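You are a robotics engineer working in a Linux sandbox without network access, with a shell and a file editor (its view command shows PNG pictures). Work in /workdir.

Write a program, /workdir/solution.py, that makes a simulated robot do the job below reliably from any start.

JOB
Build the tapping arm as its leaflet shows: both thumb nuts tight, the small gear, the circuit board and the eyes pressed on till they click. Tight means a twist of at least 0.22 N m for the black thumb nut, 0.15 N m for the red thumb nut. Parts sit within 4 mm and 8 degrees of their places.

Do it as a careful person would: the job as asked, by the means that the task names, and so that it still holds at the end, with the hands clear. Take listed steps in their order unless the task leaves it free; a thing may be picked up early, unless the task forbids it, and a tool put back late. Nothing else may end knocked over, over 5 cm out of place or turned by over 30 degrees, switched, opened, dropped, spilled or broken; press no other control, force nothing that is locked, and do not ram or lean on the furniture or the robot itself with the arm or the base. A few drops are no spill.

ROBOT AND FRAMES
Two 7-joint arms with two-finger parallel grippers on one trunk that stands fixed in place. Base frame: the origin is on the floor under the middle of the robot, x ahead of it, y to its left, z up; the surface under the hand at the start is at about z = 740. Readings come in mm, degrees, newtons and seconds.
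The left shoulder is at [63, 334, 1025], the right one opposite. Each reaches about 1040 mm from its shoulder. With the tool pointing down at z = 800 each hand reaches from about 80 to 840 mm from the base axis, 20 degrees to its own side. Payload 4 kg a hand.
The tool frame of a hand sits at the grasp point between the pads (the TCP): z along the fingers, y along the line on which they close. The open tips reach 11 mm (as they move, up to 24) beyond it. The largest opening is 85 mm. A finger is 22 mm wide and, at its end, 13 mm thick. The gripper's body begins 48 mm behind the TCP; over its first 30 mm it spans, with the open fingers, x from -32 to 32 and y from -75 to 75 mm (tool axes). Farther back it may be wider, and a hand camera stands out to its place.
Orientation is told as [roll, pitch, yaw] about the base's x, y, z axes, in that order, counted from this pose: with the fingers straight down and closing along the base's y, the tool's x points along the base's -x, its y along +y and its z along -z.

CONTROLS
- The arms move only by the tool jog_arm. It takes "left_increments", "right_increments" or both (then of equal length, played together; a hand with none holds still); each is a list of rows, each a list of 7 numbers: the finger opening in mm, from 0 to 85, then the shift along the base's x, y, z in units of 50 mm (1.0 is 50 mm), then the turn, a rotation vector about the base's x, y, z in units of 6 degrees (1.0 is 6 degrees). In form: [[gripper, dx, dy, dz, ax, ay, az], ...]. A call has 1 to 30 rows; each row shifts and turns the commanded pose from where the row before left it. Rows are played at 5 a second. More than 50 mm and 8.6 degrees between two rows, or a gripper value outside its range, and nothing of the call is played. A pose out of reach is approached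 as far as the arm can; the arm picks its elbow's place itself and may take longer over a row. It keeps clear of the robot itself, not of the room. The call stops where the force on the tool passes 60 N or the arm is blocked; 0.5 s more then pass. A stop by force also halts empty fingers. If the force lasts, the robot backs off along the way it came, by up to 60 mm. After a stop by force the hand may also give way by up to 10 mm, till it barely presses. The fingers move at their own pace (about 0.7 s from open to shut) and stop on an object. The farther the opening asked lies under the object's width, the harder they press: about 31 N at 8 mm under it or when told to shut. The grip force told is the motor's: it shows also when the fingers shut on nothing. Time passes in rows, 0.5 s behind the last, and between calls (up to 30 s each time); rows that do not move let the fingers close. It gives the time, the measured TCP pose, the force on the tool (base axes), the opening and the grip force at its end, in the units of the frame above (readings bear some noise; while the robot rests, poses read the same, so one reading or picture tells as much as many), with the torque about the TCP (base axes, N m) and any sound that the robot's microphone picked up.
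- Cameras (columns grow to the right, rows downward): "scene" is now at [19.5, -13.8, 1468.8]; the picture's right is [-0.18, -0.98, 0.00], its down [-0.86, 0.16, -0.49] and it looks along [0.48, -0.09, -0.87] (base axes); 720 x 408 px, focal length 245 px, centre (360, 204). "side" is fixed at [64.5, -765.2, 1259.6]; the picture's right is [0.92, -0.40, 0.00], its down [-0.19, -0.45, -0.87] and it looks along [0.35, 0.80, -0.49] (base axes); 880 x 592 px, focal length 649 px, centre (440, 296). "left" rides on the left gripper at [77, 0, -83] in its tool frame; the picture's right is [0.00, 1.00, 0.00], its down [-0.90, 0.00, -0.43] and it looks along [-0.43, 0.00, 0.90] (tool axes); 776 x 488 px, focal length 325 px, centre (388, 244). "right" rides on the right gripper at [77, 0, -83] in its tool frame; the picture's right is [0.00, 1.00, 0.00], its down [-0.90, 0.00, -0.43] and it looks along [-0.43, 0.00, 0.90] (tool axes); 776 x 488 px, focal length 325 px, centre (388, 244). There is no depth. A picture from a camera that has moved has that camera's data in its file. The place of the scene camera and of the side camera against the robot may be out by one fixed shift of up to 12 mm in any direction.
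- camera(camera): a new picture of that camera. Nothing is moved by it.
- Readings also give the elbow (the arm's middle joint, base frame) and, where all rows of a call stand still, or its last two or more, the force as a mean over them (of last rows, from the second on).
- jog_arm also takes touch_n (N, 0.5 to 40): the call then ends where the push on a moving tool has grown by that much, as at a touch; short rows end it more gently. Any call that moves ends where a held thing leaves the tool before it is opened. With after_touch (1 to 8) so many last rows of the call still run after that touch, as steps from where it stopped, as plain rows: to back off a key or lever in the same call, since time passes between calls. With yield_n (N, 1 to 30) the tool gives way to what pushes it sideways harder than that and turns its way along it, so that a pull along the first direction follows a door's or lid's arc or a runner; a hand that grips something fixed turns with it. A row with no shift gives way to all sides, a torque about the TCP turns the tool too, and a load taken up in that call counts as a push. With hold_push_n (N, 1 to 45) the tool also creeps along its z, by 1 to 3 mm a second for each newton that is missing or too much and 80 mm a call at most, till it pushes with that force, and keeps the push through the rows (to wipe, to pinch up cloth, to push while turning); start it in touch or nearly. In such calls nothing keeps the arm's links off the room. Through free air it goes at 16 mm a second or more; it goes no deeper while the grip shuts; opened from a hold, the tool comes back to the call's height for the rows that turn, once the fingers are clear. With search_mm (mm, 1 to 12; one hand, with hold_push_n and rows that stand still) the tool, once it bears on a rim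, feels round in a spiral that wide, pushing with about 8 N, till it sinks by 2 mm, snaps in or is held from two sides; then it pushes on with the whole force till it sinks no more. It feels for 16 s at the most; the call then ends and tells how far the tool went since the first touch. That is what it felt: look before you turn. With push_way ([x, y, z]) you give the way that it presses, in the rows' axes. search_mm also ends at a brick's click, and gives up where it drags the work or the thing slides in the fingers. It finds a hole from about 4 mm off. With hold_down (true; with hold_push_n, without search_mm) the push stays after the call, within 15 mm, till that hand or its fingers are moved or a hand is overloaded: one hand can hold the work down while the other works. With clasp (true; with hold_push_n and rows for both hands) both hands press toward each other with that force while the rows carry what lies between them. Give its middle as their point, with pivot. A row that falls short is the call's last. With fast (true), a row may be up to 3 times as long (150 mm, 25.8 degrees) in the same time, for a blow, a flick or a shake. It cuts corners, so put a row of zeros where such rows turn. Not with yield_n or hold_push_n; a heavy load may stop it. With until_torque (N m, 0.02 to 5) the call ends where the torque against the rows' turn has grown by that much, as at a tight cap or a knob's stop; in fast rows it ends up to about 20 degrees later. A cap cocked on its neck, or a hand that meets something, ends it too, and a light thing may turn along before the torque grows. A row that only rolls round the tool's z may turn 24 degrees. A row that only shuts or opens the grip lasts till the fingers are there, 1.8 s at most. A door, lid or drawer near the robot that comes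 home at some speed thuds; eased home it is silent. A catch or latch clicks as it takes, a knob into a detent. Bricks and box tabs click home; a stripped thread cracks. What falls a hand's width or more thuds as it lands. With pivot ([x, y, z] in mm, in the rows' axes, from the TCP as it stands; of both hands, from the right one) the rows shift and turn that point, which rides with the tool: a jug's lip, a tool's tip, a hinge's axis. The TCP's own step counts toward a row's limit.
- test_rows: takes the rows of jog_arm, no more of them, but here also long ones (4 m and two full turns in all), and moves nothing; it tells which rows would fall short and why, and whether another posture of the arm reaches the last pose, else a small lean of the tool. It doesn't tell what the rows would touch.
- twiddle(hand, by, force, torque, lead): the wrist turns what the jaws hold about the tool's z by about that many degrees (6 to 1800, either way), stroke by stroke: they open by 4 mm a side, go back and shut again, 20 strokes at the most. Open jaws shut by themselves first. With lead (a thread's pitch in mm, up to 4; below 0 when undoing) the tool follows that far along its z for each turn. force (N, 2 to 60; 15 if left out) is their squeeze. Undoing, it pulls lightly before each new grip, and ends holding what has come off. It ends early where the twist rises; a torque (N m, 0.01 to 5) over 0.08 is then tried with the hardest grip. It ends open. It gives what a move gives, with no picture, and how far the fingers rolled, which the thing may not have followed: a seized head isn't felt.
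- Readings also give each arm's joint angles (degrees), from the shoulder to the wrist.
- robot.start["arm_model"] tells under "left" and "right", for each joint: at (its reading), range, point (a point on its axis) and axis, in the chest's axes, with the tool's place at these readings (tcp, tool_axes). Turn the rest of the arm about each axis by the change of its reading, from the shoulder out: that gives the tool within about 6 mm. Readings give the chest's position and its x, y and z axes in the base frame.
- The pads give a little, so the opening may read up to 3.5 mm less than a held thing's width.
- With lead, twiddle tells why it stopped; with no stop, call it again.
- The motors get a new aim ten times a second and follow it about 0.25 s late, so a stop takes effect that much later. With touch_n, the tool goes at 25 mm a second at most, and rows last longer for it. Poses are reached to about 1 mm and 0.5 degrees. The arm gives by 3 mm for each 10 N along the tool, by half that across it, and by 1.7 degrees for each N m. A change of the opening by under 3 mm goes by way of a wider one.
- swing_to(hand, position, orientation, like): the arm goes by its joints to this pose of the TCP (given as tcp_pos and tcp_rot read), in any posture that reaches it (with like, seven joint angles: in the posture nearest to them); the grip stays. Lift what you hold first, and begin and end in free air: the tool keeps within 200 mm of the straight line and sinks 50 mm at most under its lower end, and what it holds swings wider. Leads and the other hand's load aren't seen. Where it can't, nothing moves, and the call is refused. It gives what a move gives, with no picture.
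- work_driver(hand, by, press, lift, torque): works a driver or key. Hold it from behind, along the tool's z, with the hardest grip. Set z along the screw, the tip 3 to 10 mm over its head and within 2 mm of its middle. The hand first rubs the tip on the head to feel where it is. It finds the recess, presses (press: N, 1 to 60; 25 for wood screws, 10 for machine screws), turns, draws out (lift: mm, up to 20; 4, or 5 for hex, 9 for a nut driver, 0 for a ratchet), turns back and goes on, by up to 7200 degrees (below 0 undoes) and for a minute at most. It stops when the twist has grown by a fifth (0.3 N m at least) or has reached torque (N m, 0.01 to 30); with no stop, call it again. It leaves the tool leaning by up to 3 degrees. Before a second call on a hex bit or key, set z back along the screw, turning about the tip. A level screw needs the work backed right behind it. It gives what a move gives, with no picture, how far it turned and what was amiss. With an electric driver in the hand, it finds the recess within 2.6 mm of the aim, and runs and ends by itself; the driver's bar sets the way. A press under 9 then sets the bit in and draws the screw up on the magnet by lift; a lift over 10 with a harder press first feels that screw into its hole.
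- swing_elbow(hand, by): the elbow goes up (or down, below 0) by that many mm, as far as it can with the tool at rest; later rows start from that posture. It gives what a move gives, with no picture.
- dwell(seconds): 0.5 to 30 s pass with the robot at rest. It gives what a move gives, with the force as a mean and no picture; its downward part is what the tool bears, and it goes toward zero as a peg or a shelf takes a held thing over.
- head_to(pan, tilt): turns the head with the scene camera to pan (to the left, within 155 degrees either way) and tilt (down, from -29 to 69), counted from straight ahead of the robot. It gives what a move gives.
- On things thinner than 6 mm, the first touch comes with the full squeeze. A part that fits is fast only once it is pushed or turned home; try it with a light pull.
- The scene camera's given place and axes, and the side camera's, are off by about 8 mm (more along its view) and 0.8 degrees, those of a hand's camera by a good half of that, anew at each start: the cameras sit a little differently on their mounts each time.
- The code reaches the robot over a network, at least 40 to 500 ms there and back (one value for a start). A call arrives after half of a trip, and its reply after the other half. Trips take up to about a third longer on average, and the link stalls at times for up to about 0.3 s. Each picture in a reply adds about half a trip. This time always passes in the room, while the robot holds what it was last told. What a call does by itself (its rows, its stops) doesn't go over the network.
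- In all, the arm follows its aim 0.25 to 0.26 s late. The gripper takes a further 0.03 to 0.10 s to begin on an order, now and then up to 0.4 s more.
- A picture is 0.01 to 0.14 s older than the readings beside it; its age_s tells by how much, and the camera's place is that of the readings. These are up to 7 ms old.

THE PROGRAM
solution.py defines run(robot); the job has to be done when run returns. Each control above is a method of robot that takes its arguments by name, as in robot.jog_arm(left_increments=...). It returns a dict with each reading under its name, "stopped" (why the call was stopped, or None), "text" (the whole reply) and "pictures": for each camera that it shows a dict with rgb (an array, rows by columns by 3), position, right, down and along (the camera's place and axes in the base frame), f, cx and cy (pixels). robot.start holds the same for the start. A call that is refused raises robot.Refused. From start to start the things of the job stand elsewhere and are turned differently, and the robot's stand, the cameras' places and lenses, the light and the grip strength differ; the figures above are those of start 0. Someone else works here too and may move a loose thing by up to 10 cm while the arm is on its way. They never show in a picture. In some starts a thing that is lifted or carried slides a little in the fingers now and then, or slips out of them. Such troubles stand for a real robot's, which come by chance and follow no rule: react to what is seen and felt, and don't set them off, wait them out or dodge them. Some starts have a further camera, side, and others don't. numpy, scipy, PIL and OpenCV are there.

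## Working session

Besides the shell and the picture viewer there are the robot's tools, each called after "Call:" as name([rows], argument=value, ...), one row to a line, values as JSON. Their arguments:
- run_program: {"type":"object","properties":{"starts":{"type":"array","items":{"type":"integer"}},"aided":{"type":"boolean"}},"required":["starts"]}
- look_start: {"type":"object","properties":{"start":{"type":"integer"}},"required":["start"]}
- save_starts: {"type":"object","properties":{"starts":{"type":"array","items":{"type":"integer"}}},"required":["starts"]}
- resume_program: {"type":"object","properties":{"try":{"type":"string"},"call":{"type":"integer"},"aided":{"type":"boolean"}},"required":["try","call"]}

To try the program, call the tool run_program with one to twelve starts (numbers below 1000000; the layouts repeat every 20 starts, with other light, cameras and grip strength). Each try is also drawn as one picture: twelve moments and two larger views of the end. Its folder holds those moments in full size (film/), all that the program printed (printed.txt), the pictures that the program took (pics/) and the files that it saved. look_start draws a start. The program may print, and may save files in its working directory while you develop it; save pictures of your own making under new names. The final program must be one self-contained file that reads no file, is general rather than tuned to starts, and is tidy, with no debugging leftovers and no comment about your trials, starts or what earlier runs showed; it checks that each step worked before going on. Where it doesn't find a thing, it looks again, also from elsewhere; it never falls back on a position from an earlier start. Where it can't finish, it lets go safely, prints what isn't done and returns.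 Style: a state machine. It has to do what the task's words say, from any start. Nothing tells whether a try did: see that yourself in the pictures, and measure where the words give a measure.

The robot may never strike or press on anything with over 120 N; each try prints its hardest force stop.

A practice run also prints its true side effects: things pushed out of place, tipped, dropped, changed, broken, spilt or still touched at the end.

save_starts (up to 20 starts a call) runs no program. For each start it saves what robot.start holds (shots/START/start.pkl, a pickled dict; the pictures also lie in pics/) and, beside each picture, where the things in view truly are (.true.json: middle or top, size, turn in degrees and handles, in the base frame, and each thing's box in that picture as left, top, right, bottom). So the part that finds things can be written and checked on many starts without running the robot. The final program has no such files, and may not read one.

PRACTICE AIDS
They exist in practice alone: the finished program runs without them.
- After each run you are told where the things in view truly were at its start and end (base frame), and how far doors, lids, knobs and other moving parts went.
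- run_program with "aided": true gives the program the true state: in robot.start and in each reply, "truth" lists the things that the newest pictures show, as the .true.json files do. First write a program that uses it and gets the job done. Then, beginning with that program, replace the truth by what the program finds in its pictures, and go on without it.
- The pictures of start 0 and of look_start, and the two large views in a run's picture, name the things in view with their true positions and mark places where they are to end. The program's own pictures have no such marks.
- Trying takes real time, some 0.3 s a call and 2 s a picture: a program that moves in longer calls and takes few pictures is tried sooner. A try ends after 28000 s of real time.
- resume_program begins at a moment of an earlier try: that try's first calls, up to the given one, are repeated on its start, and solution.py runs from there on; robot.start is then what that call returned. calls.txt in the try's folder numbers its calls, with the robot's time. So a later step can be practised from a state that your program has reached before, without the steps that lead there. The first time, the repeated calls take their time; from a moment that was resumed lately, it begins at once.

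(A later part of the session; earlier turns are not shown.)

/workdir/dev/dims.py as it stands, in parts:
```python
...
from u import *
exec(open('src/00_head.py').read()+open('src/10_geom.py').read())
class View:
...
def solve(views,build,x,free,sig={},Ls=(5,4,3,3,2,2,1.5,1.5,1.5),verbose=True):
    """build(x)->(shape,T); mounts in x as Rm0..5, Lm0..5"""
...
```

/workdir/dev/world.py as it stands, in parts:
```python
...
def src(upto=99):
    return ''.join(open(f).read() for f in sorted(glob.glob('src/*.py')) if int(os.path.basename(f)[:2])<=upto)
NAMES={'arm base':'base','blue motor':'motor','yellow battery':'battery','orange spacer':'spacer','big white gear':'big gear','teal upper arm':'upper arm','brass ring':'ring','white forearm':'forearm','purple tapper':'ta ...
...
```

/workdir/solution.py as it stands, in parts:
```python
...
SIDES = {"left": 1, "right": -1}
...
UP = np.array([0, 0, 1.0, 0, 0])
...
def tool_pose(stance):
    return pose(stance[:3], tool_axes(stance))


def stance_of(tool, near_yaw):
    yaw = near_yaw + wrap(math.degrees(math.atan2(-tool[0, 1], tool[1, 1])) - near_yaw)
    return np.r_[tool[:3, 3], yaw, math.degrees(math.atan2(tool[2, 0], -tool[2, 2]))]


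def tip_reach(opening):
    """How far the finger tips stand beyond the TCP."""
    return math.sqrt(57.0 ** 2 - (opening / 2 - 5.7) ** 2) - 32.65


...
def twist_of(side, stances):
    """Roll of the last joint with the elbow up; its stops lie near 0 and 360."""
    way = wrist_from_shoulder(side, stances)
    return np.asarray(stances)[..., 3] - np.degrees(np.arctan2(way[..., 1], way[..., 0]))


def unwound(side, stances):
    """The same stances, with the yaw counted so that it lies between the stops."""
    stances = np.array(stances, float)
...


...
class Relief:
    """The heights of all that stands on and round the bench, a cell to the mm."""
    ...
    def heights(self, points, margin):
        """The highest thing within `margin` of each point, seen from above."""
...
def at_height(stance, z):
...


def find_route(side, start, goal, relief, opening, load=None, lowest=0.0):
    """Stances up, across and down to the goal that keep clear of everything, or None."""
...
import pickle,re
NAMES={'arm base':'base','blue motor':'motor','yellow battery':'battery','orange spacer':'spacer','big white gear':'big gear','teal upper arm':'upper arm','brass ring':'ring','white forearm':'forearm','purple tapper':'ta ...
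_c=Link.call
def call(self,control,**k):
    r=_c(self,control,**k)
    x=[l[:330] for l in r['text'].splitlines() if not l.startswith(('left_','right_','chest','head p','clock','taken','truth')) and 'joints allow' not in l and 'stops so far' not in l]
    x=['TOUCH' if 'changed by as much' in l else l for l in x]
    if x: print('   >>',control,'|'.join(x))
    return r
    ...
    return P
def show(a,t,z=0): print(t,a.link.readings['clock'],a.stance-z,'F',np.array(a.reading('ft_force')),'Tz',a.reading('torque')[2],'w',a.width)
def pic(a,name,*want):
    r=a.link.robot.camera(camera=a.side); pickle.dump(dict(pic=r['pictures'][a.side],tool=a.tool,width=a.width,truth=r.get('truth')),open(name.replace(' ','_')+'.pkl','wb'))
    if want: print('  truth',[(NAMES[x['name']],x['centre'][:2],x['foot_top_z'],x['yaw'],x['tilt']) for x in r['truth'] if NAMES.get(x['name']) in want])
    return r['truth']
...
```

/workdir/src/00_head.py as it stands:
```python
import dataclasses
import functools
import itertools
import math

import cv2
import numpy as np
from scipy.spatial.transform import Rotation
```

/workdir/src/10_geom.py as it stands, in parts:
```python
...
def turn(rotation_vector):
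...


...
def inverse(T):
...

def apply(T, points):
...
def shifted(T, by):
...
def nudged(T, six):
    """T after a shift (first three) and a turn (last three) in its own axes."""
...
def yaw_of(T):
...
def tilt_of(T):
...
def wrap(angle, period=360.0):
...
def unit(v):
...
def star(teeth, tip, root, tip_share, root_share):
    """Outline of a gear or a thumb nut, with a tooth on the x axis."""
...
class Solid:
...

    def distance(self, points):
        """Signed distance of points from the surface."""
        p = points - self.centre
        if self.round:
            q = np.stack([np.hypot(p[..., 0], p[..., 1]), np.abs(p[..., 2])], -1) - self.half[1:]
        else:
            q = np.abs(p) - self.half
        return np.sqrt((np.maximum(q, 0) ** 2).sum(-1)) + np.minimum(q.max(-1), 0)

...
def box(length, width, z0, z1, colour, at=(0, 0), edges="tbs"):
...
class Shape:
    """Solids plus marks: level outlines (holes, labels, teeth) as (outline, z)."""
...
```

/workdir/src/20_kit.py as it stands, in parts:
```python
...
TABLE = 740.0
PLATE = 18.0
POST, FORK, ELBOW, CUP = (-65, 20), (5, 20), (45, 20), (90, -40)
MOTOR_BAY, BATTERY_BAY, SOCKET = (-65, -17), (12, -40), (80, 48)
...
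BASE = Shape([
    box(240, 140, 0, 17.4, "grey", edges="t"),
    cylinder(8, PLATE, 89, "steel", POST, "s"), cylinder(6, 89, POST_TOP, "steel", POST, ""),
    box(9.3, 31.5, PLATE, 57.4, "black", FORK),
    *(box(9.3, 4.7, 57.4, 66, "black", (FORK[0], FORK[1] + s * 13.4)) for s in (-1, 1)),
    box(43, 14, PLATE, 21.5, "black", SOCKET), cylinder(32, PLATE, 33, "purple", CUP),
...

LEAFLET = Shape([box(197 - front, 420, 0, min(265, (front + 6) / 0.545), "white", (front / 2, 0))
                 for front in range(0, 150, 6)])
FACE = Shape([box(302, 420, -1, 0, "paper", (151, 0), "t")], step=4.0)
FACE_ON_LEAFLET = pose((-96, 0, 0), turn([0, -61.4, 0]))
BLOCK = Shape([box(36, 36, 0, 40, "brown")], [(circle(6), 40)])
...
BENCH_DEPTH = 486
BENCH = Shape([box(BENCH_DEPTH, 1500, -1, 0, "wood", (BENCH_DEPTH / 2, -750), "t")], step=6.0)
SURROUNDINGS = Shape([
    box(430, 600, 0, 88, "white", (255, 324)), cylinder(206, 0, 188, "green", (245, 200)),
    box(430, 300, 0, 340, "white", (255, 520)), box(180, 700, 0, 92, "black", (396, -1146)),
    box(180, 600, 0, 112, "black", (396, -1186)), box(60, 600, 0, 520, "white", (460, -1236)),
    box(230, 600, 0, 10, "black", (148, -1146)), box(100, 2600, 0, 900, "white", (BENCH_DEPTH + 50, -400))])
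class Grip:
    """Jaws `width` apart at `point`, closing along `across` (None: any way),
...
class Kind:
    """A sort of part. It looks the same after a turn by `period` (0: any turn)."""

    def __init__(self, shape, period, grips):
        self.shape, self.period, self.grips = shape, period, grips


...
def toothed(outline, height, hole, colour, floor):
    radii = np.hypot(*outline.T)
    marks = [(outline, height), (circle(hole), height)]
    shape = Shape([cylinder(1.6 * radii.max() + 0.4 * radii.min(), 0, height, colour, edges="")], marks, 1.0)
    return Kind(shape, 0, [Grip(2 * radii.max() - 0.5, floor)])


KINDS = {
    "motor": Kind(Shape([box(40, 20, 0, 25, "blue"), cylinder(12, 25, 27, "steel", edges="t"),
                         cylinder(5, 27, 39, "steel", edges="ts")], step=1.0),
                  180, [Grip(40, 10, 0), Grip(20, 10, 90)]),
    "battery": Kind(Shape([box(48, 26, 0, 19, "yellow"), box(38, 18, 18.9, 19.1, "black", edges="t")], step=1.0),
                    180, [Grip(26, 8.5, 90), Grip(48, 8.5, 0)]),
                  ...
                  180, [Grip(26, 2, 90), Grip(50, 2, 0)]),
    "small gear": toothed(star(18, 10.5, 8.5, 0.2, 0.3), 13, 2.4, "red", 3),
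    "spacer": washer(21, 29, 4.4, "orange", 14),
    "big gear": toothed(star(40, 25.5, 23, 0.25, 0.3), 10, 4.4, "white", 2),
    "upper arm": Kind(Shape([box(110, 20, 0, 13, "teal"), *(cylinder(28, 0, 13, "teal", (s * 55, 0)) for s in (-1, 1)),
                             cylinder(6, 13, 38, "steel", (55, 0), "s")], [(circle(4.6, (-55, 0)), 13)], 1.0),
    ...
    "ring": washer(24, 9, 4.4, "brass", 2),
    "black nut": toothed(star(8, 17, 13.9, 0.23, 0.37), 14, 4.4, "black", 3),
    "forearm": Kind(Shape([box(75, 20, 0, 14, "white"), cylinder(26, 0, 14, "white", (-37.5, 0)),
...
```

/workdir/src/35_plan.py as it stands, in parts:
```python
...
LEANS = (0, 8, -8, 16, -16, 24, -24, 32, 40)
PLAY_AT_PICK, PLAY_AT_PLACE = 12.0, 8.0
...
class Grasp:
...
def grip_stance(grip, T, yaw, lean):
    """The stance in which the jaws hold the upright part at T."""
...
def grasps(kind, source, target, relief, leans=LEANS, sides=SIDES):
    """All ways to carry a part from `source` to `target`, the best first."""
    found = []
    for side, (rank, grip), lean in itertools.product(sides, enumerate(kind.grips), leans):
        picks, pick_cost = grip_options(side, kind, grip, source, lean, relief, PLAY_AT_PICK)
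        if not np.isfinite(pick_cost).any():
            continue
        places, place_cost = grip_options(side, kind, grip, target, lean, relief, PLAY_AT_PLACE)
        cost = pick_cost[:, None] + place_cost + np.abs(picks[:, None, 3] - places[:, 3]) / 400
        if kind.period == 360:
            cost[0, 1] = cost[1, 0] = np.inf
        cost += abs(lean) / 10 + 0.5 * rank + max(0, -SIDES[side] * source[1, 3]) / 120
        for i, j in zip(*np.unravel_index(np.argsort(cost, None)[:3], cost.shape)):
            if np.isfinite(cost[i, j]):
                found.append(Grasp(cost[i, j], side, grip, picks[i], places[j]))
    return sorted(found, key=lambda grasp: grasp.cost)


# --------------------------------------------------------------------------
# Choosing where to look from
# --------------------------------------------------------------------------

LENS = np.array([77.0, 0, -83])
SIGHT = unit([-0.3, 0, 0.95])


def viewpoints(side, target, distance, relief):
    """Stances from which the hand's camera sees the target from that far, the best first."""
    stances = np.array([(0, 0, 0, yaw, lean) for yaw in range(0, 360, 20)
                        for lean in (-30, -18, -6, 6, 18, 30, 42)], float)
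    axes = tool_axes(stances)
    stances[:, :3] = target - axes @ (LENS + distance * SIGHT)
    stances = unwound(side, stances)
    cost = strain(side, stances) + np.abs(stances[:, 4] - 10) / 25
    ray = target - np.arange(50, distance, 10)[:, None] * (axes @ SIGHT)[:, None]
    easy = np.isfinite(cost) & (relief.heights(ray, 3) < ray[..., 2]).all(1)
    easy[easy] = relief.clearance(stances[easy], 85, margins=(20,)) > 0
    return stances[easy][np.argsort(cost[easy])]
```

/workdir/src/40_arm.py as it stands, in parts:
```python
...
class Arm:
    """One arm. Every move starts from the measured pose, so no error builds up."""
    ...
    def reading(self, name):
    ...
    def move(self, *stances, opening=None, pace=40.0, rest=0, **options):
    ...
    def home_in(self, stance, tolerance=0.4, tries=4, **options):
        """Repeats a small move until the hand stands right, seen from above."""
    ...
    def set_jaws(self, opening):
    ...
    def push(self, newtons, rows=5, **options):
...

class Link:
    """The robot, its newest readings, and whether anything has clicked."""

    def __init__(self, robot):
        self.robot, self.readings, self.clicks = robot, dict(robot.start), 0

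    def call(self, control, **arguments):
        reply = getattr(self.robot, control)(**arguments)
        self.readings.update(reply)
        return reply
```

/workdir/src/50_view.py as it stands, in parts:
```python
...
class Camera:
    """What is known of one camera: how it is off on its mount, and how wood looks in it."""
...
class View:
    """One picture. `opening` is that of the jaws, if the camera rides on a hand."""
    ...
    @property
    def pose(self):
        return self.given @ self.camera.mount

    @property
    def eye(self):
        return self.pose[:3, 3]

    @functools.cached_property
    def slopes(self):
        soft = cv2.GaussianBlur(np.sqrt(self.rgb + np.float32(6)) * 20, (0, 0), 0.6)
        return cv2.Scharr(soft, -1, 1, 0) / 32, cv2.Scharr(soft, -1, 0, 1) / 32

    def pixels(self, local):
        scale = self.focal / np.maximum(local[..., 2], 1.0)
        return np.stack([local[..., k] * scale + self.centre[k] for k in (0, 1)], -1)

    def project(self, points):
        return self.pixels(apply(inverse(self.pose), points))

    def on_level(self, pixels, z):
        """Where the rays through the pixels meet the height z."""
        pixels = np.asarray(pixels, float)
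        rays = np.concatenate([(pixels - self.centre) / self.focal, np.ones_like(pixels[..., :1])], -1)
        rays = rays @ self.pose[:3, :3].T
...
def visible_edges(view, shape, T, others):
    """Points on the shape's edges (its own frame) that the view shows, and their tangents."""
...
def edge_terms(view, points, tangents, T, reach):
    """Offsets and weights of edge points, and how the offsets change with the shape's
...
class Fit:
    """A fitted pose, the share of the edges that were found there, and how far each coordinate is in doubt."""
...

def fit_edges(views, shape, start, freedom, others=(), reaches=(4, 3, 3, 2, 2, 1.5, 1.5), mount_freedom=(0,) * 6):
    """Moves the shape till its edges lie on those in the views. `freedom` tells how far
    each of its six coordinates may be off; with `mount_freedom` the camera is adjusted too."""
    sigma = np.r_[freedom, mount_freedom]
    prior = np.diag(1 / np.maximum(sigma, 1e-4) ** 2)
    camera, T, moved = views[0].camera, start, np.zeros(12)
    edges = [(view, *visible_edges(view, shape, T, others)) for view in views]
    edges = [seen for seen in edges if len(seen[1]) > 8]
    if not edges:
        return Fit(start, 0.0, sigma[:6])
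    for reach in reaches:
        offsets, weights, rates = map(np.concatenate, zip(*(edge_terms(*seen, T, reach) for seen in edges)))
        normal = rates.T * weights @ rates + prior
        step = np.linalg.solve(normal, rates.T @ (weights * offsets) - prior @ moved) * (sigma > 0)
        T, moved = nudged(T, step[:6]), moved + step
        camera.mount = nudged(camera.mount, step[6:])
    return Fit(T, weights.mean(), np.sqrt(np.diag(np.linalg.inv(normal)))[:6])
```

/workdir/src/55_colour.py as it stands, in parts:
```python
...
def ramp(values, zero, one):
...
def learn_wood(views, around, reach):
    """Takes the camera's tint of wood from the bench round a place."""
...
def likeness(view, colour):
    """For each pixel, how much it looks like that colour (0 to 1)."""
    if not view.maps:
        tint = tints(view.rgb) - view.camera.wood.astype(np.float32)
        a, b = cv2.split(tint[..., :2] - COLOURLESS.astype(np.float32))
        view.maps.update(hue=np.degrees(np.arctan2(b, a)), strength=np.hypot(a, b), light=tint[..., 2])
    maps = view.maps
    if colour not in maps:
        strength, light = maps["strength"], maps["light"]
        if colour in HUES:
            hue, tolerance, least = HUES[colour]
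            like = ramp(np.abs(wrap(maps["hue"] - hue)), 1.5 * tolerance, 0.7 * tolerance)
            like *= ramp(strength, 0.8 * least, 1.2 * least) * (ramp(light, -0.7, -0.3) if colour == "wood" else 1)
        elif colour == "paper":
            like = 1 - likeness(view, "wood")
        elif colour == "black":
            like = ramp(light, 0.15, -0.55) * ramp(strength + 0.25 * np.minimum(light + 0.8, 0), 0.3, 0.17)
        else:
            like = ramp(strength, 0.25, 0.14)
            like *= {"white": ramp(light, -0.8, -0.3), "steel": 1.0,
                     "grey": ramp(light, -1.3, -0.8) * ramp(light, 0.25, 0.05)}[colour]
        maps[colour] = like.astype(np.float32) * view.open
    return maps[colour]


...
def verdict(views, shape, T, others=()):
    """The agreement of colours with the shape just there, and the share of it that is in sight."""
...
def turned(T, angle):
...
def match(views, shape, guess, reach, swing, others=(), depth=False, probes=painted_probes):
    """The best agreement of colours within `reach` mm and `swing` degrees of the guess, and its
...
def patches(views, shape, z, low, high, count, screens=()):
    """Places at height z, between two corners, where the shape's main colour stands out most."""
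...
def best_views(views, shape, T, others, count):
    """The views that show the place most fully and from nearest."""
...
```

```bash
cd /workdir && python - <<'E'
s=open('src/50_view.py').read()
old=s[s.index('def fit_edges'):]
new='''def nudges(**spans):
    """All combinations of the values given for the coordinates x, y, z, roll, pitch and yaw."""
    return np.array(list(itertools.product(*(spans.get(key, [0.0]) for key in ("x", "y", "z", "roll", "pitch", "yaw")))))


def fit_edges(views, shape, start, freedom, others=(), axes=np.eye(4), trials=nudges(),
              reaches=(4, 3, 3, 2, 2, 1.5, 1.5), mount_freedom=(0,) * 6):
    """Moves the shape till its edges lie on those in the views, and keeps the best of the trials.
    `freedom` tells how far it may be off in the six coordinates of `axes`, a frame on the shape.
    With `mount_freedom` the camera is adjusted too."""
    sigma, back = np.r_[freedom, mount_freedom], inverse(axes)
    prior = np.diag(1 / np.maximum(sigma, 1e-4) ** 2)
    edges = [(view, *visible_edges(view, shape, start, others)) for view in views]
    edges = [(view, apply(back, p), t @ axes[:3, :3]) for view, p, t in edges if len(p) > 8]
    camera, best = views[0].camera, Fit(start, 0.0, sigma[:6])
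    for trial in trials if edges else ():
        T, moved = nudged(start @ axes, trial), np.r_[trial, np.zeros(6)]
        for reach in reaches:
            offsets, weights, rates = map(np.concatenate, zip(*(edge_terms(*seen, T, reach) for seen in edges)))
            normal = rates.T * weights @ rates + prior
            step = np.linalg.solve(normal, rates.T @ (weights * offsets) - prior @ moved) * (sigma > 0)
            T, moved = nudged(T, step[:6]), moved + step
            if step[6:].any():
                camera.mount = nudged(camera.mount, step[6:])
        if weights.mean() > best.support:
            best = Fit(T @ back, weights.mean(), np.sqrt(np.diag(np.linalg.inv(normal)))[:6])
    return best
'''
s=s.replace(old,new)
open('src/50_view.py','w').write(s)

s=open('src/55_colour.py').read()
s=s.replace('''        else:
            like = ramp(strength, 0.25, 0.14)
            like *= {"white": ramp(light, -0.8, -0.3), "steel": 1.0,
                     "grey": ramp(light, -1.3, -0.8) * ramp(light, 0.25, 0.05)}[colour]
''','''        elif colour == "steel":
            like = ramp(strength, 0.65, 0.45)
        elif colour == "white":
            like = ramp(strength, 0.25, 0.14) * ramp(light, -0.8, -0.3)
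        else:
            like = ramp(strength, 0.25, 0.14) * ramp(light, -1.3, -0.8) * ramp(light, 0.25, 0.05)
''')
open('src/55_colour.py','w').write(s)

s=open('src/20_kit.py').read()
s=s.replace('''    """A sort of part. It looks the same after a turn by `period` (0: any turn)."""

    def __init__(self, shape, period, grips):
        self.shape, self.period, self.grips = shape, period, grips
''','''    """A sort of part. It serves as well after a turn by `period` (0: any turn)."""

    def __init__(self, shape, period, grips, teeth=0):
        self.shape, self.period, self.grips, self.teeth = shape, period, grips, teeth
''')
s=s.replace("return Kind(shape, 0, [Grip(2 * radii.max() - 0.5, floor)])","return Kind(shape, 0, [Grip(2 * radii.max() - 0.5, floor)], len(outline) // 4)")
s=s.replace("star(18, 10.5, 8.5, 0.2, 0.3), 13, 2.4","star(18, 10.9, 9, 0.3, 0.3), 13, 2.4").replace("star(40, 25.5, 23, 0.25, 0.3), 10, 4.4","star(42, 25.4, 23.1, 0.3, 0.3), 10, 4.1")
old=s[s.index('LEAFLET = '):s.index('FACE = ')]
s=s.replace(old,'''LEAFLET = Shape([box(197 - front, 420, 0, min(265, (front + 9) / 0.545), "paper", (front / 2, 0))
                 for front in range(0, 150, 6)])
''')
s=s.rstrip('\n')+'''


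@dataclasses.dataclass(eq=False)
class Step:
    """A part and its seat on its parent. Its guide begins `entry` above the seat. It is pressed
    till it `clicks`, or its thread takes `thread` above the seat and is turned up to `torque`."""

    name: str
    parent: str
    seat: np.ndarray
    entry: float
    clicks: bool = False
    thread: float = 0.0
    lead: float = 0.0
    torque: float = 0.0


STEPS = [
    Step("battery", "base", pose((*BATTERY_BAY, PLATE)), 7),
    Step("motor", "base", pose((*MOTOR_BAY, PLATE)), 7.5),
    Step("board", "base", pose((*SOCKET, PLATE)), 3.5, clicks=True),
    Step("small gear", "motor", pose((0, 0, 27.5)), 11.5, clicks=True),
    Step("spacer", "base", pose((*POST, PLATE)), 74),
    Step("big gear", "base", pose((*POST, 47)), 45),
    Step("upper arm", "base", pose((POST[0] + 55, POST[1], 57.5)), 34.5),
    Step("ring", "base", pose((*POST, 71)), 21),
    Step("black nut", "base", pose((*POST, 80)), 12, thread=7, lead=1.25, torque=0.3),
    Step("forearm", "upper arm", pose((55, 0, 13.3), yaw=-53.13) @ pose((37.5, 0, 0)), 25),
    Step("tapper", "forearm", pose((37.5, 0, -52)), 66),
    Step("red nut", "upper arm", pose((55, 0, 27.5)), 10.5, thread=6, lead=1.0, torque=0.21),
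    Step("eye", "forearm", pose((7.5, 17, 14)), 6, clicks=True),
    Step("eye", "forearm", pose((7.5, -17, 14)), 6, clicks=True),
]
'''
open('src/20_kit.py','w').write(s)

s=open('src/10_geom.py').read()
s=s.replace('''    def distance(self, points):
        return np.min(''','''    @functools.cached_property
    def underside(self):
        """Points all over the bottom of each solid."""
        grid = np.mgrid[self.low[0]:self.high[0]:4, self.low[1]:self.high[1]:4].reshape(2, -1).T
        layers = [(s, np.c_[grid, np.full(len(grid), s.centre[2] - s.half[2])]) for s in self.solids]
        return np.vstack([self.corners[::2]] + [points[s.distance(points) < 0.1] for s, points in layers])

    def distance(self, points):
        return np.min(''')
open('src/10_geom.py','w').write(s)

s=open('src/35_plan.py').read()
s=s.replace('''def viewpoints(side, target, distance, relief):
    """Stances from which the hand's camera sees the target from that far, the best first."""''','''def viewpoints(side, target, distance, relief, aside=0.0):
    """Stances from which the hand's camera sees the target from that far, the best first.
    The target lies `aside` from the picture's middle."""''')
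s=s.replace('''    stances[:, :3] = target - axes @ (LENS + distance * SIGHT)
''','''    sight = distance * SIGHT + [0, aside, 0]
    stances[:, :3] = target - axes @ (LENS + sight)
''').replace('''(axes @ SIGHT)[:, None]''','''(axes @ unit(sight))[:, None]''')
open('src/35_plan.py','w').write(s)

s=open('src/40_arm.py').read()
old=s[s.index('class Link'):]
s=s.replace(old,'''class Link:
    """The robot, its newest readings, and the sounds that it has heard."""

    def __init__(self, robot):
        self.robot, self.readings, self.sounds = robot, dict(robot.start), []

    def call(self, control, **arguments):
        reply = getattr(self.robot, control)(**arguments)
        self.readings.update(reply)
        self.sounds += re.findall("[a-z]+", str(reply.get("heard") or ""))
        return reply
''')
open('src/40_arm.py','w').write(s)
s=open('src/00_head.py').read()
s=s.replace('import math\n','import math\nimport re\n').replace('from scipy.spatial','from scipy.optimize import linear_sum_assignment\nfrom scipy.spatial')
open('src/00_head.py','w').write(s)
E
grep -h -i -m3 "heard\|snap" runs/010_start13/printed.txt runs/008_start13/printed.txt | cut -c1-250
cat > src/58_place.py <<'E'


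# --------------------------------------------------------------------------
# What is known of the workplace, and how pictures add to it
# --------------------------------------------------------------------------

LIKELY, CLEAR = 0.45, 0.3
ON_A_LEVEL = (3, 3, 0, 0, 0, 5)
UNKNOWN_THINGS = Shape([box(BENCH_DEPTH + 40, 1500, 0, 100, "wood", (BENCH_DEPTH / 2, -730))])
PLATE_ONLY = Shape(BASE.solids[:1])


class Part:
    """A part of the kit. Its pose is None while it is not known where it is."""

    def __init__(self, step):
        self.step, self.name, self.kind = step, step.name, KINDS[step.name]
        self.shape, self.pose, self.fitted = self.kind.shape, None, False

    @property
    def foot(self):
        """The height at which it waits to be picked up."""
        return TABLE + (5 if self.name == "tapper" else 0)


class Workplace:
    def __init__(self):
        self.bench = self.leaflet = self.base = self.block = None
        self.parts = [Part(step) for step in STEPS]
        self.rough = True

    def part(self, name):
        return next(part for part in self.parts if part.name == name)

    def seat(self, part):
        parent = self.base if part.step.parent == "base" else self.part(part.step.parent).pose
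        return pose(apply(parent, part.step.seat[:3, 3]), yaw=yaw_of(parent @ part.step.seat))

    def things(self, *without):
        """Shapes and poses of the loose things on the bench."""
        found = [(part.shape, part.pose) for part in self.parts] + [(BASE, self.base), (BLOCK, self.block)]
        return [(shape, T) for shape, T in found if T is not None and not any(T is other for other in without)]

    def screens(self, *without):
        """All that may hide something from a camera."""
        return self.things(*without) + [(FACE, self.leaflet @ FACE_ON_LEAFLET)]

    def relief(self, *without):
        bodies = self.things(*without) + [(SURROUNDINGS, self.bench), (LEAFLET, self.leaflet)]
        if self.rough:
            bodies += [(LEAFLET, shifted(self.leaflet, (-20, y, 0))) for y in (-20, 20)]
        if self.rough or self.part("tapper").pose is None:
            bodies.append((UNKNOWN_THINGS, self.bench))
        return Relief(bodies)

    def move_base(self, T):
        for part in self.parts:
            if part.fitted:
                part.pose = T @ inverse(self.base) @ part.pose
        self.base = T

    def read_overview(self, view):
        """Finds base, bench and leaflet roughly, in a picture of the whole bench."""
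        if not learn_wood([view], (500, 0), 330):
            return False
        found = [match([view], BASE, T, 45, 180) for T in patches([view], BASE, TABLE, (150, -500), (950, 500), 3)]
        base_score, base = max(found, key=lambda option: option[0], default=(0, None))
        if base_score < 0.6:
            return False
        _, bench = match([view], BENCH, pose(base[:3, 3] + [-200, 400, 0]), 300, 0)
        bench_score, bench = match([view], BENCH, bench, 40, 0, probes=border_probes)
        _, face = match([view], FACE, shifted(bench, (380, -400, 0)) @ FACE_ON_LEAFLET, 120, 0, [(BASE, base)])
        face_score, face = match([view], FACE, face, 25, 6, [(BASE, base)], probes=border_probes)
        self.base, self.bench, self.leaflet = base, bench, face @ inverse(FACE_ON_LEAFLET)
        return min(bench_score, face_score) > 0.2

    def calibrate(self, views):
        """Finds the base and the camera's place on its mount, from one hand's pictures of the base."""
        camera, guess, corners = views[0].camera, self.base, BASE.solids[0].corners[4:]
        camera.mount = pose()
        if not learn_wood(views, guess[:2, 3], 250):
            return False
        views = [view for view in views if verdict([view], BASE, guess)[1] > 0.5]
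        found = [(view, *match([view], BASE, guess, 36, 5, depth=True)) for view in views]
        found = [(view, view.project(apply(T, corners))) for view, score, T in found if score > LIKELY]
        if len(found) < 3:
            return False

        def misfit(x):
            camera.mount = nudged(pose(), x[6:])
            errors = [view.project(apply(nudged(guess, x[:6]), corners)) - pixels for view, pixels in found]
            return np.r_[np.ravel(errors) / 2, x / [30, 30, 1e-3, 1e-3, 1e-3, 5, 5, 5, 8, 0.6, 0.6, 0.6]]

        x = np.zeros(12)
        for _ in range(3):
            rates = np.array([misfit(x + step) - misfit(x) for step in 1e-3 * np.eye(12)]).T / 1e-3
            x = x - np.linalg.lstsq(rates, misfit(x), rcond=None)[0]
        camera.mount = nudged(pose(), x[6:])
        fit = fit_edges([view for view, _ in found], BASE, nudged(guess, x[:6]), (3, 3, 0, 0, 0, 1),
                        reaches=(6, 5, 4, 4, 3, 3, 2, 2, 2, 1.5, 1.5, 1.5), mount_freedom=(4, 4, 8, 0.5, 0.5, 0.5))
        if fit.support < CLEAR:
            return False
        if self.rough:
            shift = fit.pose[:3, 3] - guess[:3, 3]
            self.bench, self.leaflet = shifted(self.bench, shift), shifted(self.leaflet, shift)
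        self.base = fit.pose
        return True

    def read_room(self, views):
        """Finds leaflet and bench exactly."""
        others = [(BASE, self.base)]
        face_score, face = match(views, FACE, self.leaflet @ FACE_ON_LEAFLET, 25, 3, others, probes=border_probes)
        bench_score, bench = match(views, BENCH, self.bench, 30, 0, others + [(FACE, face)], probes=border_probes)
        if min(face_score, bench_score) > 0.3:
            self.leaflet, self.bench, self.rough = face @ inverse(FACE_ON_LEAFLET), bench, False
        return not self.rough

    def candidates(self, views, part):
        """Scores and poses of what might be that part."""
        shape, others, corner = part.shape, self.screens(), self.bench[:2, 3]
        screens = [(FACE, self.leaflet @ FACE_ON_LEAFLET), (PLATE_ONLY, self.base)]
        count = 7 if shape.solids[0].colour in ("white", "black") else 4
        for guess in patches(views, shape, part.foot, corner + [0, -980], corner + [BENCH_DEPTH, 0], count, screens):
            best = best_views(views, shape, guess, others, 3)
            if best:
                score, T = match(best[:1], shape, guess, 0.6 * shape.radius + 5, part.kind.period / 2, others)
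                if score > CLEAR:
                    yield np.mean([match([view], shape, T, 3.9, 0, others)[0] for view in best]), T

    def identify(self, views):
        """Looks for the parts whose places are not known. No two of them get the same place."""
        missing = [part for part in self.parts if part.pose is None]
        places, options = [], {}
        for name, part in {part.name: part for part in missing}.items():
            for score, T in self.candidates(views, part):
                if score < LIKELY or any(shape.distance(apply(inverse(P), apply(T, part.shape.middle))) < 2
                                         for shape, P in self.things(self.block)):
                    continue
                near = [np.linalg.norm(T[:2, 3] - place) < 12 for place in places]
                if not any(near):
                    places.append(T[:2, 3])
                key = name, (near + [True]).index(True)
                options[key] = max(options.get(key, (0, None)), (score, T), key=lambda option: option[0])
        table = np.array([[options.get((part.name, k), (0,))[0] for k in range(len(places))] for part in missing])
        for row, column in zip(*linear_sum_assignment(table.reshape(len(missing), len(places)), maximize=True)):
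            if table[row, column] > 0:
                missing[row].pose = options[missing[row].name, column][1]
        tapper = self.part("tapper")
        if tapper in missing and tapper.pose is not None:
            self.block = match(views, BLOCK, pose((*tapper.pose[:2, 3], TABLE)), 2, 45, self.screens(self.block))[1]

    def pinpoint(self, view, part):
        """The exact pose of a loose part in a picture from close by, if it is about where it was."""
        kind, others = part.kind, self.screens(part.pose, self.block)
        score, T = match([view], part.shape, part.pose, 10, 12 if kind.period else 0, others)
        if score < CLEAR:
            return None
        turns = tooth_turns(kind) + ([180] if kind.period == 360 else [])
        fits = [fit_edges([view], part.shape, turned(T, turn_), ON_A_LEVEL, others,
                          trials=nudges(x=(0, -1.5, 1.5), y=(0, -1.5, 1.5))) for turn_ in turns]
        fit = max(fits, key=lambda fit: fit.support)
        return fit.pose if fit.support > CLEAR else None

    def track_base(self, view):
        """Brings the base's pose up to date from a picture from close by."""
        others = self.screens(self.base)
        fit = fit_edges([view], BASE, self.base, (5, 5, 0, 0, 0, 3), others,
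                        trials=nudges(x=(0, -3, 3), y=(0, -3, 3)), reaches=(6, 4, 3, 2, 2, 1.5, 1.5))
        if fit.support > CLEAR:
            self.move_base(fit.pose)
        return fit.support > CLEAR

    def track_fitted(self, view, part):
        """The like for a part that has been put on; the forearm may swing and droop on its pin."""
        loose = part.name == "forearm"
        axes = pose((-37.5, 0, 7)) if loose else pose()
        freedom = (0.5, 0.5, 0.5, 1, 3, 6) if loose else (1.5, 1.5, 0.2, 0, 0, 3)
        trials = nudges(yaw=(0, -2, 2, -4, 4, -7, 7), pitch=(0, 3)) if loose else nudges(yaw=tooth_turns(part.kind))
        fit = fit_edges([view], part.shape, part.pose, freedom, self.screens(part.pose), axes, trials)
        if fit.support > CLEAR:
            part.pose = fit.pose
        return fit.support > CLEAR

    def track_held(self, view, part, tool, grip):
        """The like for the part in the jaws, which may have slid or turned between the pads."""
        axes = inverse(part.pose) @ tool @ pose((0, 0, tip_reach(grip.width) - 8))
        fit = fit_edges([view], part.shape, part.pose, (3, 0.3, 2, 0.5, 3, 10 if part.kind.teeth else 1), (), axes,
                        nudges(x=(0, -2, 2), yaw=tooth_turns(part.kind)))
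        if fit.support > CLEAR:
            part.pose = fit.pose
        return fit.support > CLEAR


def tooth_turns(kind):
    """Turns that between them bring a toothed outline near to any position of its teeth."""
    return list(np.linspace(-180, 180, 4, endpoint=False) / kind.teeth) if kind.teeth else [0.0]
E
cat > src/60_job.py <<'E'


# --------------------------------------------------------------------------
# The job, as a state machine: each state is a method that returns the next
# --------------------------------------------------------------------------

HOVER = 55.0
PARKING = {side: unwound(side, (260, 620 * sign, 1100, 100 * sign, 0)) for side, sign in SIDES.items()}
# Places on the bench, from its near left corner, at which each hand looks.
SIGHTS = {"left": [(120, -130), (350, -90)], "right": [(120, -720), (360, -690)]}
PATIENCE = 6


class Setback(Exception):
    """Something did not go as planned; the job goes on from what is known."""


class Defeat(Exception):
    """The job cannot be finished."""


class Job:
    def __init__(self, robot):
        self.link, self.place = Link(robot), Workplace()
        self.arms = {side: Arm(self.link, side) for side in SIDES}
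        self.cameras = {name: Camera(name) for name in ("scene", *SIDES)}
        self.part = self.grasp = self.held = self.spot = None
        self.setbacks = 0

    def run(self, state=None):
        state = state or self.prepare
        while state:
            try:
                state = self.enter(state)
            except (Setback, self.link.robot.Refused) as setback:
                print(f"{state.__name__}: {setback}")
                self.setbacks += 1
                state = self.recover if self.setbacks <= PATIENCE else self.give_up
            except Defeat as defeat:
                print(f"{state.__name__}: {defeat}")
                state = None if state == self.give_up else self.give_up

    def enter(self, state):
        return state()

    # ---- Means that the states share

    @property
    def arm(self):
        return self.arms[self.grasp.side]

    def check(self, stopped):
        if stopped:
            raise Setback(stopped)

    def travel(self, arm, goal, opening=None):
        """Takes a hand, and what it holds, along a clear route. The other hand gets out of the way first."""
        for other in self.arms.values():
            if other is not arm and goal is not PARKING[arm.side]:
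                self.park(other)
        loaded = self.held is not None and arm is self.arm
        load = apply(self.held, self.part.shape.underside) if loaded else None
        relief = self.place.relief(self.part.pose) if loaded else self.place.relief()
        route = find_route(arm.side, arm.stance, goal, relief, max(arm.width, opening or 0), load)
        if route is None:
            raise Setback("there is no clear way")
        self.check(arm.move(route[0]) or arm.move(*route[1:], opening=opening, rest=1))

    def park(self, arm):
        if np.linalg.norm((arm.stance - PARKING[arm.side])[:3]) > 20:
            self.travel(arm, PARKING[arm.side])

    def look(self, arm):
        if self.held is not None:
            self.part.pose = self.arm.tool @ self.held
        picture = self.link.call("camera", camera=arm.side)["pictures"][arm.side]
        return View(self.cameras[arm.side], picture, arm.width)

    def look_at(self, arm, target, distance, twist=None, aside=0.0):
        """A list with a view of the target, empty if the hand cannot get one."""
        stances = viewpoints(arm.side, target, distance, self.place.relief(), aside)
        if twist is not None:
            stances = stances[np.abs(twist_of(arm.side, stances) - twist) < 35]
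        for stance in stances[:3]:
            if find_route(arm.side, arm.stance, stance, self.place.relief(), 85):
                self.travel(arm, stance, 85)
                return [self.look(arm)]
        return []

    # ---- States: getting to know the workplace

    def prepare(self):
        """Both hands go up, into an elbow-up posture and out of the head's view."""
        for side, arm in self.arms.items():
            sign = SIDES[side]
            self.check(arm.move(at_height(arm.stance, 1130), opening=85))
            self.link.call("swing_to", hand=side, position=[370, 330 * sign, 1130], orientation=[0, 0, 70 * sign],
                           like=[0, 0, 0, 90, 0, 90, 110])
            self.check(arm.move(PARKING[side]))
        return self.overview

    def overview(self):
        for aim in (None, (0, 55), (-20, 48), (20, 48)):
            if aim:
                self.link.call("head_to", pan=aim[0], tilt=aim[1])
            picture = self.link.call("camera", camera="scene")["pictures"]["scene"]
            if self.place.read_overview(View(self.cameras["scene"], picture)):
                return self.survey
        raise Defeat("the base, the bench or the leaflet is not to be seen")

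    def survey(self):
        """Each hand's camera is calibrated on the base; then the parts are looked for in all its pictures."""
        place, views = self.place, []
        for side, arm in self.arms.items():
            own = []
            for k, twist in enumerate((60, 120, 180, 180, 240, 300)[::SIDES[side]]):
                own += self.look_at(arm, apply(place.base, (0, 0, 25)), 270, twist, 90 * (-1) ** k)
            for x, y in SIGHTS[side]:
                own += self.look_at(arm, apply(place.bench, (x, y, 0)), 330)
            if not own or not place.calibrate(own):
                raise Setback(f"the {side} hand's camera did not find the base")
            views += own
        if not place.read_room(views):
            raise Setback("the leaflet or the bench was not found again")
        place.identify(views)
        return self.choose

    def search(self):
        """Looks all over the bench for the part, each time from elsewhere."""
        views = []
        for twist, distance in ((None, 300), (100, 260), (260, 260)):
            for side, arm in self.arms.items():
                for x, y in SIGHTS[side] + [(130, -400 + 100 * SIDES[side])]:
                    views = self.look_at(arm, apply(self.place.bench, (x, y, 0)), distance, twist)
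                    if views:
                        self.place.identify(views)
                    if self.part.pose is not None:
                        return self.choose
        raise Defeat(f"the {self.part.name} is not to be found")

    # ---- States: fetching a part

    def choose(self):
        """Takes the leaflet's next part and plans how to carry it, if need be by way of a free spot."""
        self.part = part = next((part for part in self.place.parts if not part.fitted), None)
        if part is None:
            return self.finish
        if part.pose is None:
            return self.search
        relief, seat = self.place.relief(part.pose), self.place.seat(part)
        leans = (0,) if part.step.thread else LEANS
        direct = grasps(part.kind, part.pose, seat, relief, leans)
        self.grasp, self.spot = direct[0] if direct else None, None
        if not direct or direct[0].cost > 7:
            best = direct[0].cost - 2 if direct else np.inf
            for spot in free_spots(part, seat, relief, self.place.bench):
                first, second = grasps(part.kind, part.pose, spot, relief), grasps(part.kind, spot, seat, relief, leans)
                if first and second and max(first[0].cost, second[0].cost) < best:
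                    best, self.grasp, self.spot = max(first[0].cost, second[0].cost), first[0], spot
        if self.grasp is None:
            raise Defeat(f"no hand can take the {part.name} to its place")
        return self.approach

    def approach(self):
        """Looks at the part from just above it; it may have been moved meanwhile."""
        part, grasp, arm = self.part, self.grasp, self.arm
        self.travel(arm, grasp.pick + HOVER * UP, min(85, grasp.grip.width + PLAY_AT_PICK))
        view, before = self.look(arm), part.pose
        part.pose = self.place.pinpoint(view, part)
        if part.pose is None:
            self.place.identify([view])
            raise Setback(f"the {part.name} is not where it was")
        turn_ = wrap(yaw_of(part.pose) - yaw_of(before), part.kind.period) if part.kind.period else 0.0
        if np.linalg.norm(part.pose[:2, 3] - before[:2, 3]) > 6 or abs(turn_) > 10:
            return self.choose
        grasp.pick = grip_stance(grasp.grip, part.pose, grasp.pick[3] + turn_, grasp.pick[4])
        return self.take

    def take(self):
        part, grasp, arm = self.part, self.grasp, self.arm
        above = min(part.shape.high[2] - grasp.grip.floor + 6, 30)
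        self.check(arm.move(grasp.pick + (above + 10) * UP, pace=15) or arm.move(grasp.pick + above * UP, pace=5)
                   or arm.move(grasp.pick, pace=3, touch_n=5))
        arm.set_jaws(0)
        if not -4 < arm.width - grasp.grip.width < 2:
            raise Setback(f"the jaws did not close on the {part.name}")
        self.held = centred(inverse(arm.tool) @ part.pose, grasp.grip)
        return self.carry

    # ---- States: putting it on

    def target(self):
        """The stance that brings the held part to its seat, or to the spot where it is to be set down."""
        goal = self.place.seat(self.part) if self.spot is None else self.spot
        return delivery(self.part.kind, self.held, goal, self.grasp.place[3])

    def entry(self):
        return self.part.step.entry if self.spot is None else 2.0

    def carry(self):
        self.travel(self.arm, self.target() + (self.entry() + 14) * UP)
        return self.align

    def align(self):
        """Measures the part in the jaws and its seat in one picture, and brings the one over the other."""
        part, place, arm = self.part, self.place, self.arm
        view = self.look(arm)
        if place.track_held(view, part, arm.tool, self.grasp.grip):
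            self.held = inverse(arm.tool) @ part.pose
        if self.spot is None:
            if not place.track_base(view):
                raise Setback("the base is not where it was")
            if part.step.parent != "base":
                place.track_fitted(view, place.part(part.step.parent))
        self.check(arm.home_in(self.target() + (self.entry() + 4) * UP))
        return self.lower

    def gap(self):
        return self.arm.stance[2] - self.target()[2]

    def sink(self):
        self.arm.shift((0, 0, -self.gap() - 4), pace=1.5, touch_n=3)

    def lower(self):
        """Goes down till the part touches; where it stops short, it feels for the way in."""
        step = self.part.step
        self.link.sounds.clear()
        self.sink()
        if self.spot is not None:
            return self.release
        allowed = 1.5 + step.thread + (step.entry - 3 if step.clicks else 0)
        for _ in range(2):
            if self.gap() > allowed and "snap" not in self.link.sounds:
                self.arm.push(6, search_mm=3)
                self.sink()
        if self.gap() > allowed:
            raise Setback(f"the {step.name} stopped {self.gap():.1f} mm short")
        return self.press if step.clicks else self.tighten if step.thread else self.release

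    def press(self):
        for newtons in (6, 10, 14, 18, 22, 26):
            if "snap" not in self.link.sounds:
                self.arm.push(newtons, rows=4, yield_n=3)
        self.arm.push(1)
        if "snap" not in self.link.sounds:
            raise Setback(f"the {self.part.name} did not click")
        return self.release

    def tighten(self):
        step, arm = self.part.step, self.arm
        seat_height = self.target()[2]
        for _ in range(8):
            reply = self.link.call("twiddle", hand=arm.side, by=720, torque=step.torque, lead=step.lead)
            if "torque asked for" in (reply["stopped"] or ""):
                break
        else:
            raise Defeat(f"the {step.name} does not get tight")
        if abs(arm.stance[2] - seat_height) > 2.5:
            raise Defeat(f"the {step.name} got tight {arm.stance[2] - seat_height:.1f} mm from its seat")
        return self.release

    def release(self):
        """Lets go, rises, and checks that the part has stayed where it belongs."""
        part, place, arm = self.part, self.place, self.arm
        goal = place.seat(part) if self.spot is None else self.spot
        part.pose = pose(goal[:3, 3], yaw=yaw_of(arm.tool @ self.held))
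        self.held = None
        arm.set_jaws(max(arm.width, self.grasp.grip.width + PLAY_AT_PLACE))
        self.check(arm.shift((0, 0, HOVER), pace=12))
        if self.spot is None:
            part.fitted = True
            view = self.look(arm)
            place.track_base(view)
            place.track_fitted(view, part)
            self.setbacks = 0
        return self.choose

    # ---- States: setbacks and the end

    def recover(self):
        if self.place.rough:
            return self.prepare if self.place.base is None else self.overview
        if self.held is None:
            if self.grasp:
                self.arm.set_jaws(max(self.arm.width, self.grasp.grip.width + PLAY_AT_PICK))
                self.arm.shift((0, 0, 30))
            return self.choose
        if self.arm.width < self.grasp.grip.width - 6:
            self.held = self.part.pose = None
            return self.choose
        self.arm.shift((0, 0, max(0, self.entry() + 14 - self.gap())), pace=8)
        return self.carry

    def finish(self):
        for arm in self.arms.values():
            self.park(arm)
        print("The tapping arm is built.")

    def give_up(self):
        print("Not done:", ", ".join(part.name for part in self.place.parts if not part.fitted))


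def run(robot):
    Job(robot).run()
E
python - <<'E'
s=open('/workdir/src/35_plan.py').read()
s=s.replace('''    return sorted(found, key=lambda grasp: grasp.cost)

''','''    return sorted(found, key=lambda grasp: grasp.cost)


def centred(held, grip):
    """A part's pose in the tool frame, once the closing jaws have drawn it to their middle."""
    if grip.across is not None:
        across = held[:3, :3] @ [math.cos(math.radians(grip.across)), math.sin(math.radians(grip.across)), 0]
        askew = np.degrees(np.cross(across, [0, np.sign(across[1]), 0]))
        held = held @ pose((*grip.point, 0)) @ pose(axes=turn(askew @ held[:3, :3])) @ pose((*-grip.point, 0))
    return shifted(held, (0, -apply(held, (*grip.point, grip.floor))[1], 0))


def delivery(kind, held, goal, near_yaw):
    """The stance, with about that yaw, in which the held part comes to stand at the goal."""
    angle = near_yaw - stance_of(goal @ inverse(held), near_yaw)[3]
    if kind.period:
        angle = kind.period * round(angle / kind.period)
    stance = stance_of(goal @ pose(yaw=angle) @ inverse(held), near_yaw)
    stance[:3] += goal[:3, 3] - (tool_pose(stance) @ held)[:3, 3]
    return stance


def free_spots(part, seat, relief, bench, count=5):
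    """Poses on the open bench where a part can be set down to be taken anew."""
    grid = apply(bench, np.array([(x, y, 0) for x in range(40, 330, 15) for y in range(-820, -40, 15)]))
    spots = []
    for margin in (part.shape.radius + 35, part.shape.radius + 20, part.shape.radius + 8):
        free = grid[(relief.heights(grid, margin) == 0) & (grid[:, 0] > bench[0, 3] + part.shape.radius + 10)]
        far = np.linalg.norm(free - seat[:3, 3], axis=1) + 2 * np.abs(free[:, 0] - 480)
        for point in free[np.argsort(far)]:
            if len(spots) < count and all(np.linalg.norm(point - spot) > 60 for spot in spots):
                spots.append(point)
    turns = (0, 90, 180, 270) if part.kind.period == 360 else (0, 90) if part.kind.period else (0,)
    return [pose(spot, yaw=yaw_of(seat) + turn_) for spot in spots for turn_ in turns]

''')
open('/workdir/src/35_plan.py','w').write(s)
E
cat > dev/hook.py <<'E'
# ---- dev hook
import pickle,time,base64
np.set_printoptions(precision=1,suppress=True,linewidth=200)
_N={'arm base':'base','blue motor':'motor','yellow battery':'battery','orange spacer':'spacer','big white gear':'big gear','teal upper arm':'upper arm','brass ring':'ring','white forearm':'forearm','purple tapper':'tapper','small red gear':'small gear','green circuit board':'board','black thumb nut':'black nut','red thumb nut':'red nut','googly eye':'eye'}
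_L=dict(n=0,truth=[],log=[],job=None,state='')
_call=Link.call
def _c(self,control,**k):
    _L['n']+=1
    r=_call(self,control,**k)
    if control=='camera':
        _L['truth']=r.get('truth') or []; j=_L['job']
        pickle.dump(dict(pic=r['pictures'][k['camera']],side=k['camera'],truth=_L['truth'],state=_L['state'],snap=_snap(j),tool={s:a.tool for s,a in j.arms.items()},width={s:a.width for s,a in j.arms.items()}),open('v%03d.pkl'%_L['n'],'wb'))
    st=r.get('stopped'); h=r.get('heard')
    if st or h: print('    >',_L['n'],control,'TOUCH' if st and 'changed by as much' in st else (st or '')[:150],h or '')
    return r
Link.call=_c
def _snap(j):
    p=j.place; g=j.grasp
    return dict(bench=p.bench,leaflet=p.leaflet,base=p.base,block=p.block,rough=p.rough,parts=[{k:v for k,v in q.__dict__.items() if k not in('step','kind','shape')} for q in p.parts],
      cams={n:(c.mount,c.wood) for n,c in j.cameras.items()},part=p.parts.index(j.part) if j.part else None,opening={s:a.opening for s,a in j.arms.items()},
      grasp=g and (g.cost,g.side,j.part.kind.grips.index(g.grip) if j.part and g.grip in j.part.kind.grips else 0,g.pick,g.place),
      rest={k:v for k,v in j.__dict__.items() if k not in('link','place','arms','cameras','part','grasp')})
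def _restore(j,d):
    p=j.place
    for k in('bench','leaflet','base','block','rough'): setattr(p,k,d[k])
    for q,x in zip(p.parts,d['parts']): q.__dict__.update(x)
    for n,(m,w) in d['cams'].items(): j.cameras[n].mount,j.cameras[n].wood=m,w
    j.part=None if d['part'] is None else p.parts[d['part']]; j.__dict__.update(d['rest'])
    for s,o in d['opening'].items(): j.arms[s].opening=o
    if d['grasp'] and j.part: g=d['grasp']; j.grasp=Grasp(g[0],g[1],j.part.kind.grips[g[2]],g[3],g[4])
def _err(name,T):
    c=[t for t in _L['truth'] if _N.get(t['name'])==name and 'centre' in t]
    if T is None or not c: return f'{name}:-'
    sh=BASE if name=='base' else KINDS[name].shape; m=apply(T,sh.middle)
    t=min(c,key=lambda t:np.linalg.norm(m-t['centre'])); per=360 if name=='base' else KINDS[name].period
    return f"{name}:{m-t['centre']}"+(' y%.1f'%wrap(yaw_of(T)-t.get('yaw',0),per) if per else '')+(' t%.0f/%s'%(tilt_of(T),t.get('tilt')) if tilt_of(T)>1.5 or t.get('tilt') else '')
_fit=fit_edges
def fit_edges(*a,**k):
    f=_fit(*a,**k); n=next((n for n,x in KINDS.items() if x.shape is a[1]),'base')
    _L.setdefault('sup',{}); _L['sup'][n]=max(_L['sup'].get(n,0),f.support); return f
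_enter=Job.enter
def _e(self,state):
    n=state.__name__; _L.update(job=self,state=n,sup={}); n0=_L['n']; t=time.process_time()
    pickle.dump((n,_snap(self)),open('s%03d.pkl'%n0,'wb'))
    try: return _enter(self,state)
    finally:
        p=self.part; x=''
        if n=='survey': x=' '.join(f'{s}{c.mount[:3,3]}' for s,c in self.cameras.items())+' '+_err('base',self.place.base)+' missing '+str([q.name for q in self.place.parts if q.pose is None])
        if n=='choose' and p and self.grasp: x=f'== {p.name} {self.grasp.side} {self.grasp.cost:.1f} w{self.grasp.grip.width:.0f} lean {self.grasp.pick[4]:.0f}'+(f' via {self.spot[:2,3]}' if self.spot is not None else '')
        if n in('approach','align','release') and p: x=_err(p.name,p.pose)
        if n in('align','release'): x+=' '+_err('base',self.place.base)
        if n=='align' and p.step.parent!='base': x+=' '+_err(p.step.parent,self.place.part(p.step.parent).pose)
        if n=='take': x='w%.1f'%self.arm.width
        if n in('lower','press','tighten') and self.held is not None: x='gap %.1f F%s'%(self.gap(),np.array(self.arm.reading('ft_force')))
        if n not in('carry','prepare'): print(n0,n,x,' '.join('%s=%.2f'%(k[:3],v) for k,v in _L['sup'].items()),'[%.0fs]'%(time.process_time()-t) if time.process_time()-t>4 else '')
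Job.enter=_e
RESUME=None
def run(robot):
    j=Job(robot); _L['job']=j
    if RESUME:
        _L['n']=RESUME[0]; n,d=pickle.loads(base64.b64decode(RESUME[1])); _restore(j,d); j.run(getattr(j,RESUME[2] or n))
    else: j.run()
    print('END clock',j.link.readings.get('clock'),'calls',_L['n'])
E
cat > dev/mk.py <<'E'
"""python dev/mk.py [dev | resume RUN CALL [state]] -> solution.py"""
import sys,glob,os,base64
s=''.join(open(f).read() for f in sorted(glob.glob('src/*.py')))
if len(sys.argv)>1:
    h=open('dev/hook.py').read()
    if sys.argv[1]=='resume':
        c=int(sys.argv[3]); h=h.replace('RESUME=None','RESUME=%r'%((c,base64.b64encode(open(f'runs/{sys.argv[2]}/s{c:03d}.pkl','rb').read()).decode(),(sys.argv+[None])[4]),))
    if os.environ.get('X'): h+='\n'+open(os.environ['X']).read()
    s+='\n\n'+h
open('solution.py','w').write(s); compile(s,'solution.py','exec'); print(len(s.splitlines()),'lines')
E
python dev/mk.py dev; python -c "
exec(open('solution.py').read())
for n,k in KINDS.items(): print(n,len(k.shape.underside),end=' ')
g=KINDS['upper arm'].grips[0]; T=pose((500,0,740),yaw=33); st=grip_stance(g,pose((501,1,740),yaw=30),30,16); h=centred(inverse(tool_pose(st))@T,g); print(tool_pose(st)@h, delivery(KINDS['upper arm'],h,pose((501,1,740),yaw=30),31),st)
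"
```

```text
   >> jog_arm heard: snap|TOUCH
      >> jog_arm {"left joints allow a turn about the tool's z of": [140.0, -250.0], 'heard': 'snap'}
      >> jog_arm {"left joints allow a turn about the tool's z of": [240.0, -200.0], 'heard': 'snap'}
      >> jog_arm {"left joints allow a turn about the tool's z of": [240.0, -200.0], 'heard': 'pop'}
1611 lines
motor 114 battery 137 board 150 small gear 72 spacer 72 big gear 187 upper arm 393 ring 87 black nut 118 forearm 488 tapper 81 red nut 96 eye 126 [[  0.9  -0.5   0.  499.8]
 [  0.5   0.9   0.    0.3]
 [  0.    0.    1.  740. ]
 [  0.    0.    0.    1. ]] [481.7 -10.2 768.3  30.   16. ] [480.5 -10.8 768.3  30.   16. ]
```

```bash
cd /workdir && wc -l src/*.py
```

```text
   10 src/00_head.py
  187 src/10_geom.py
  136 src/20_kit.py
  162 src/30_space.py
  120 src/35_plan.py
   96 src/40_arm.py
  153 src/50_view.py
  182 src/55_colour.py
  196 src/58_place.py
  304 src/60_job.py
 1546 total
```

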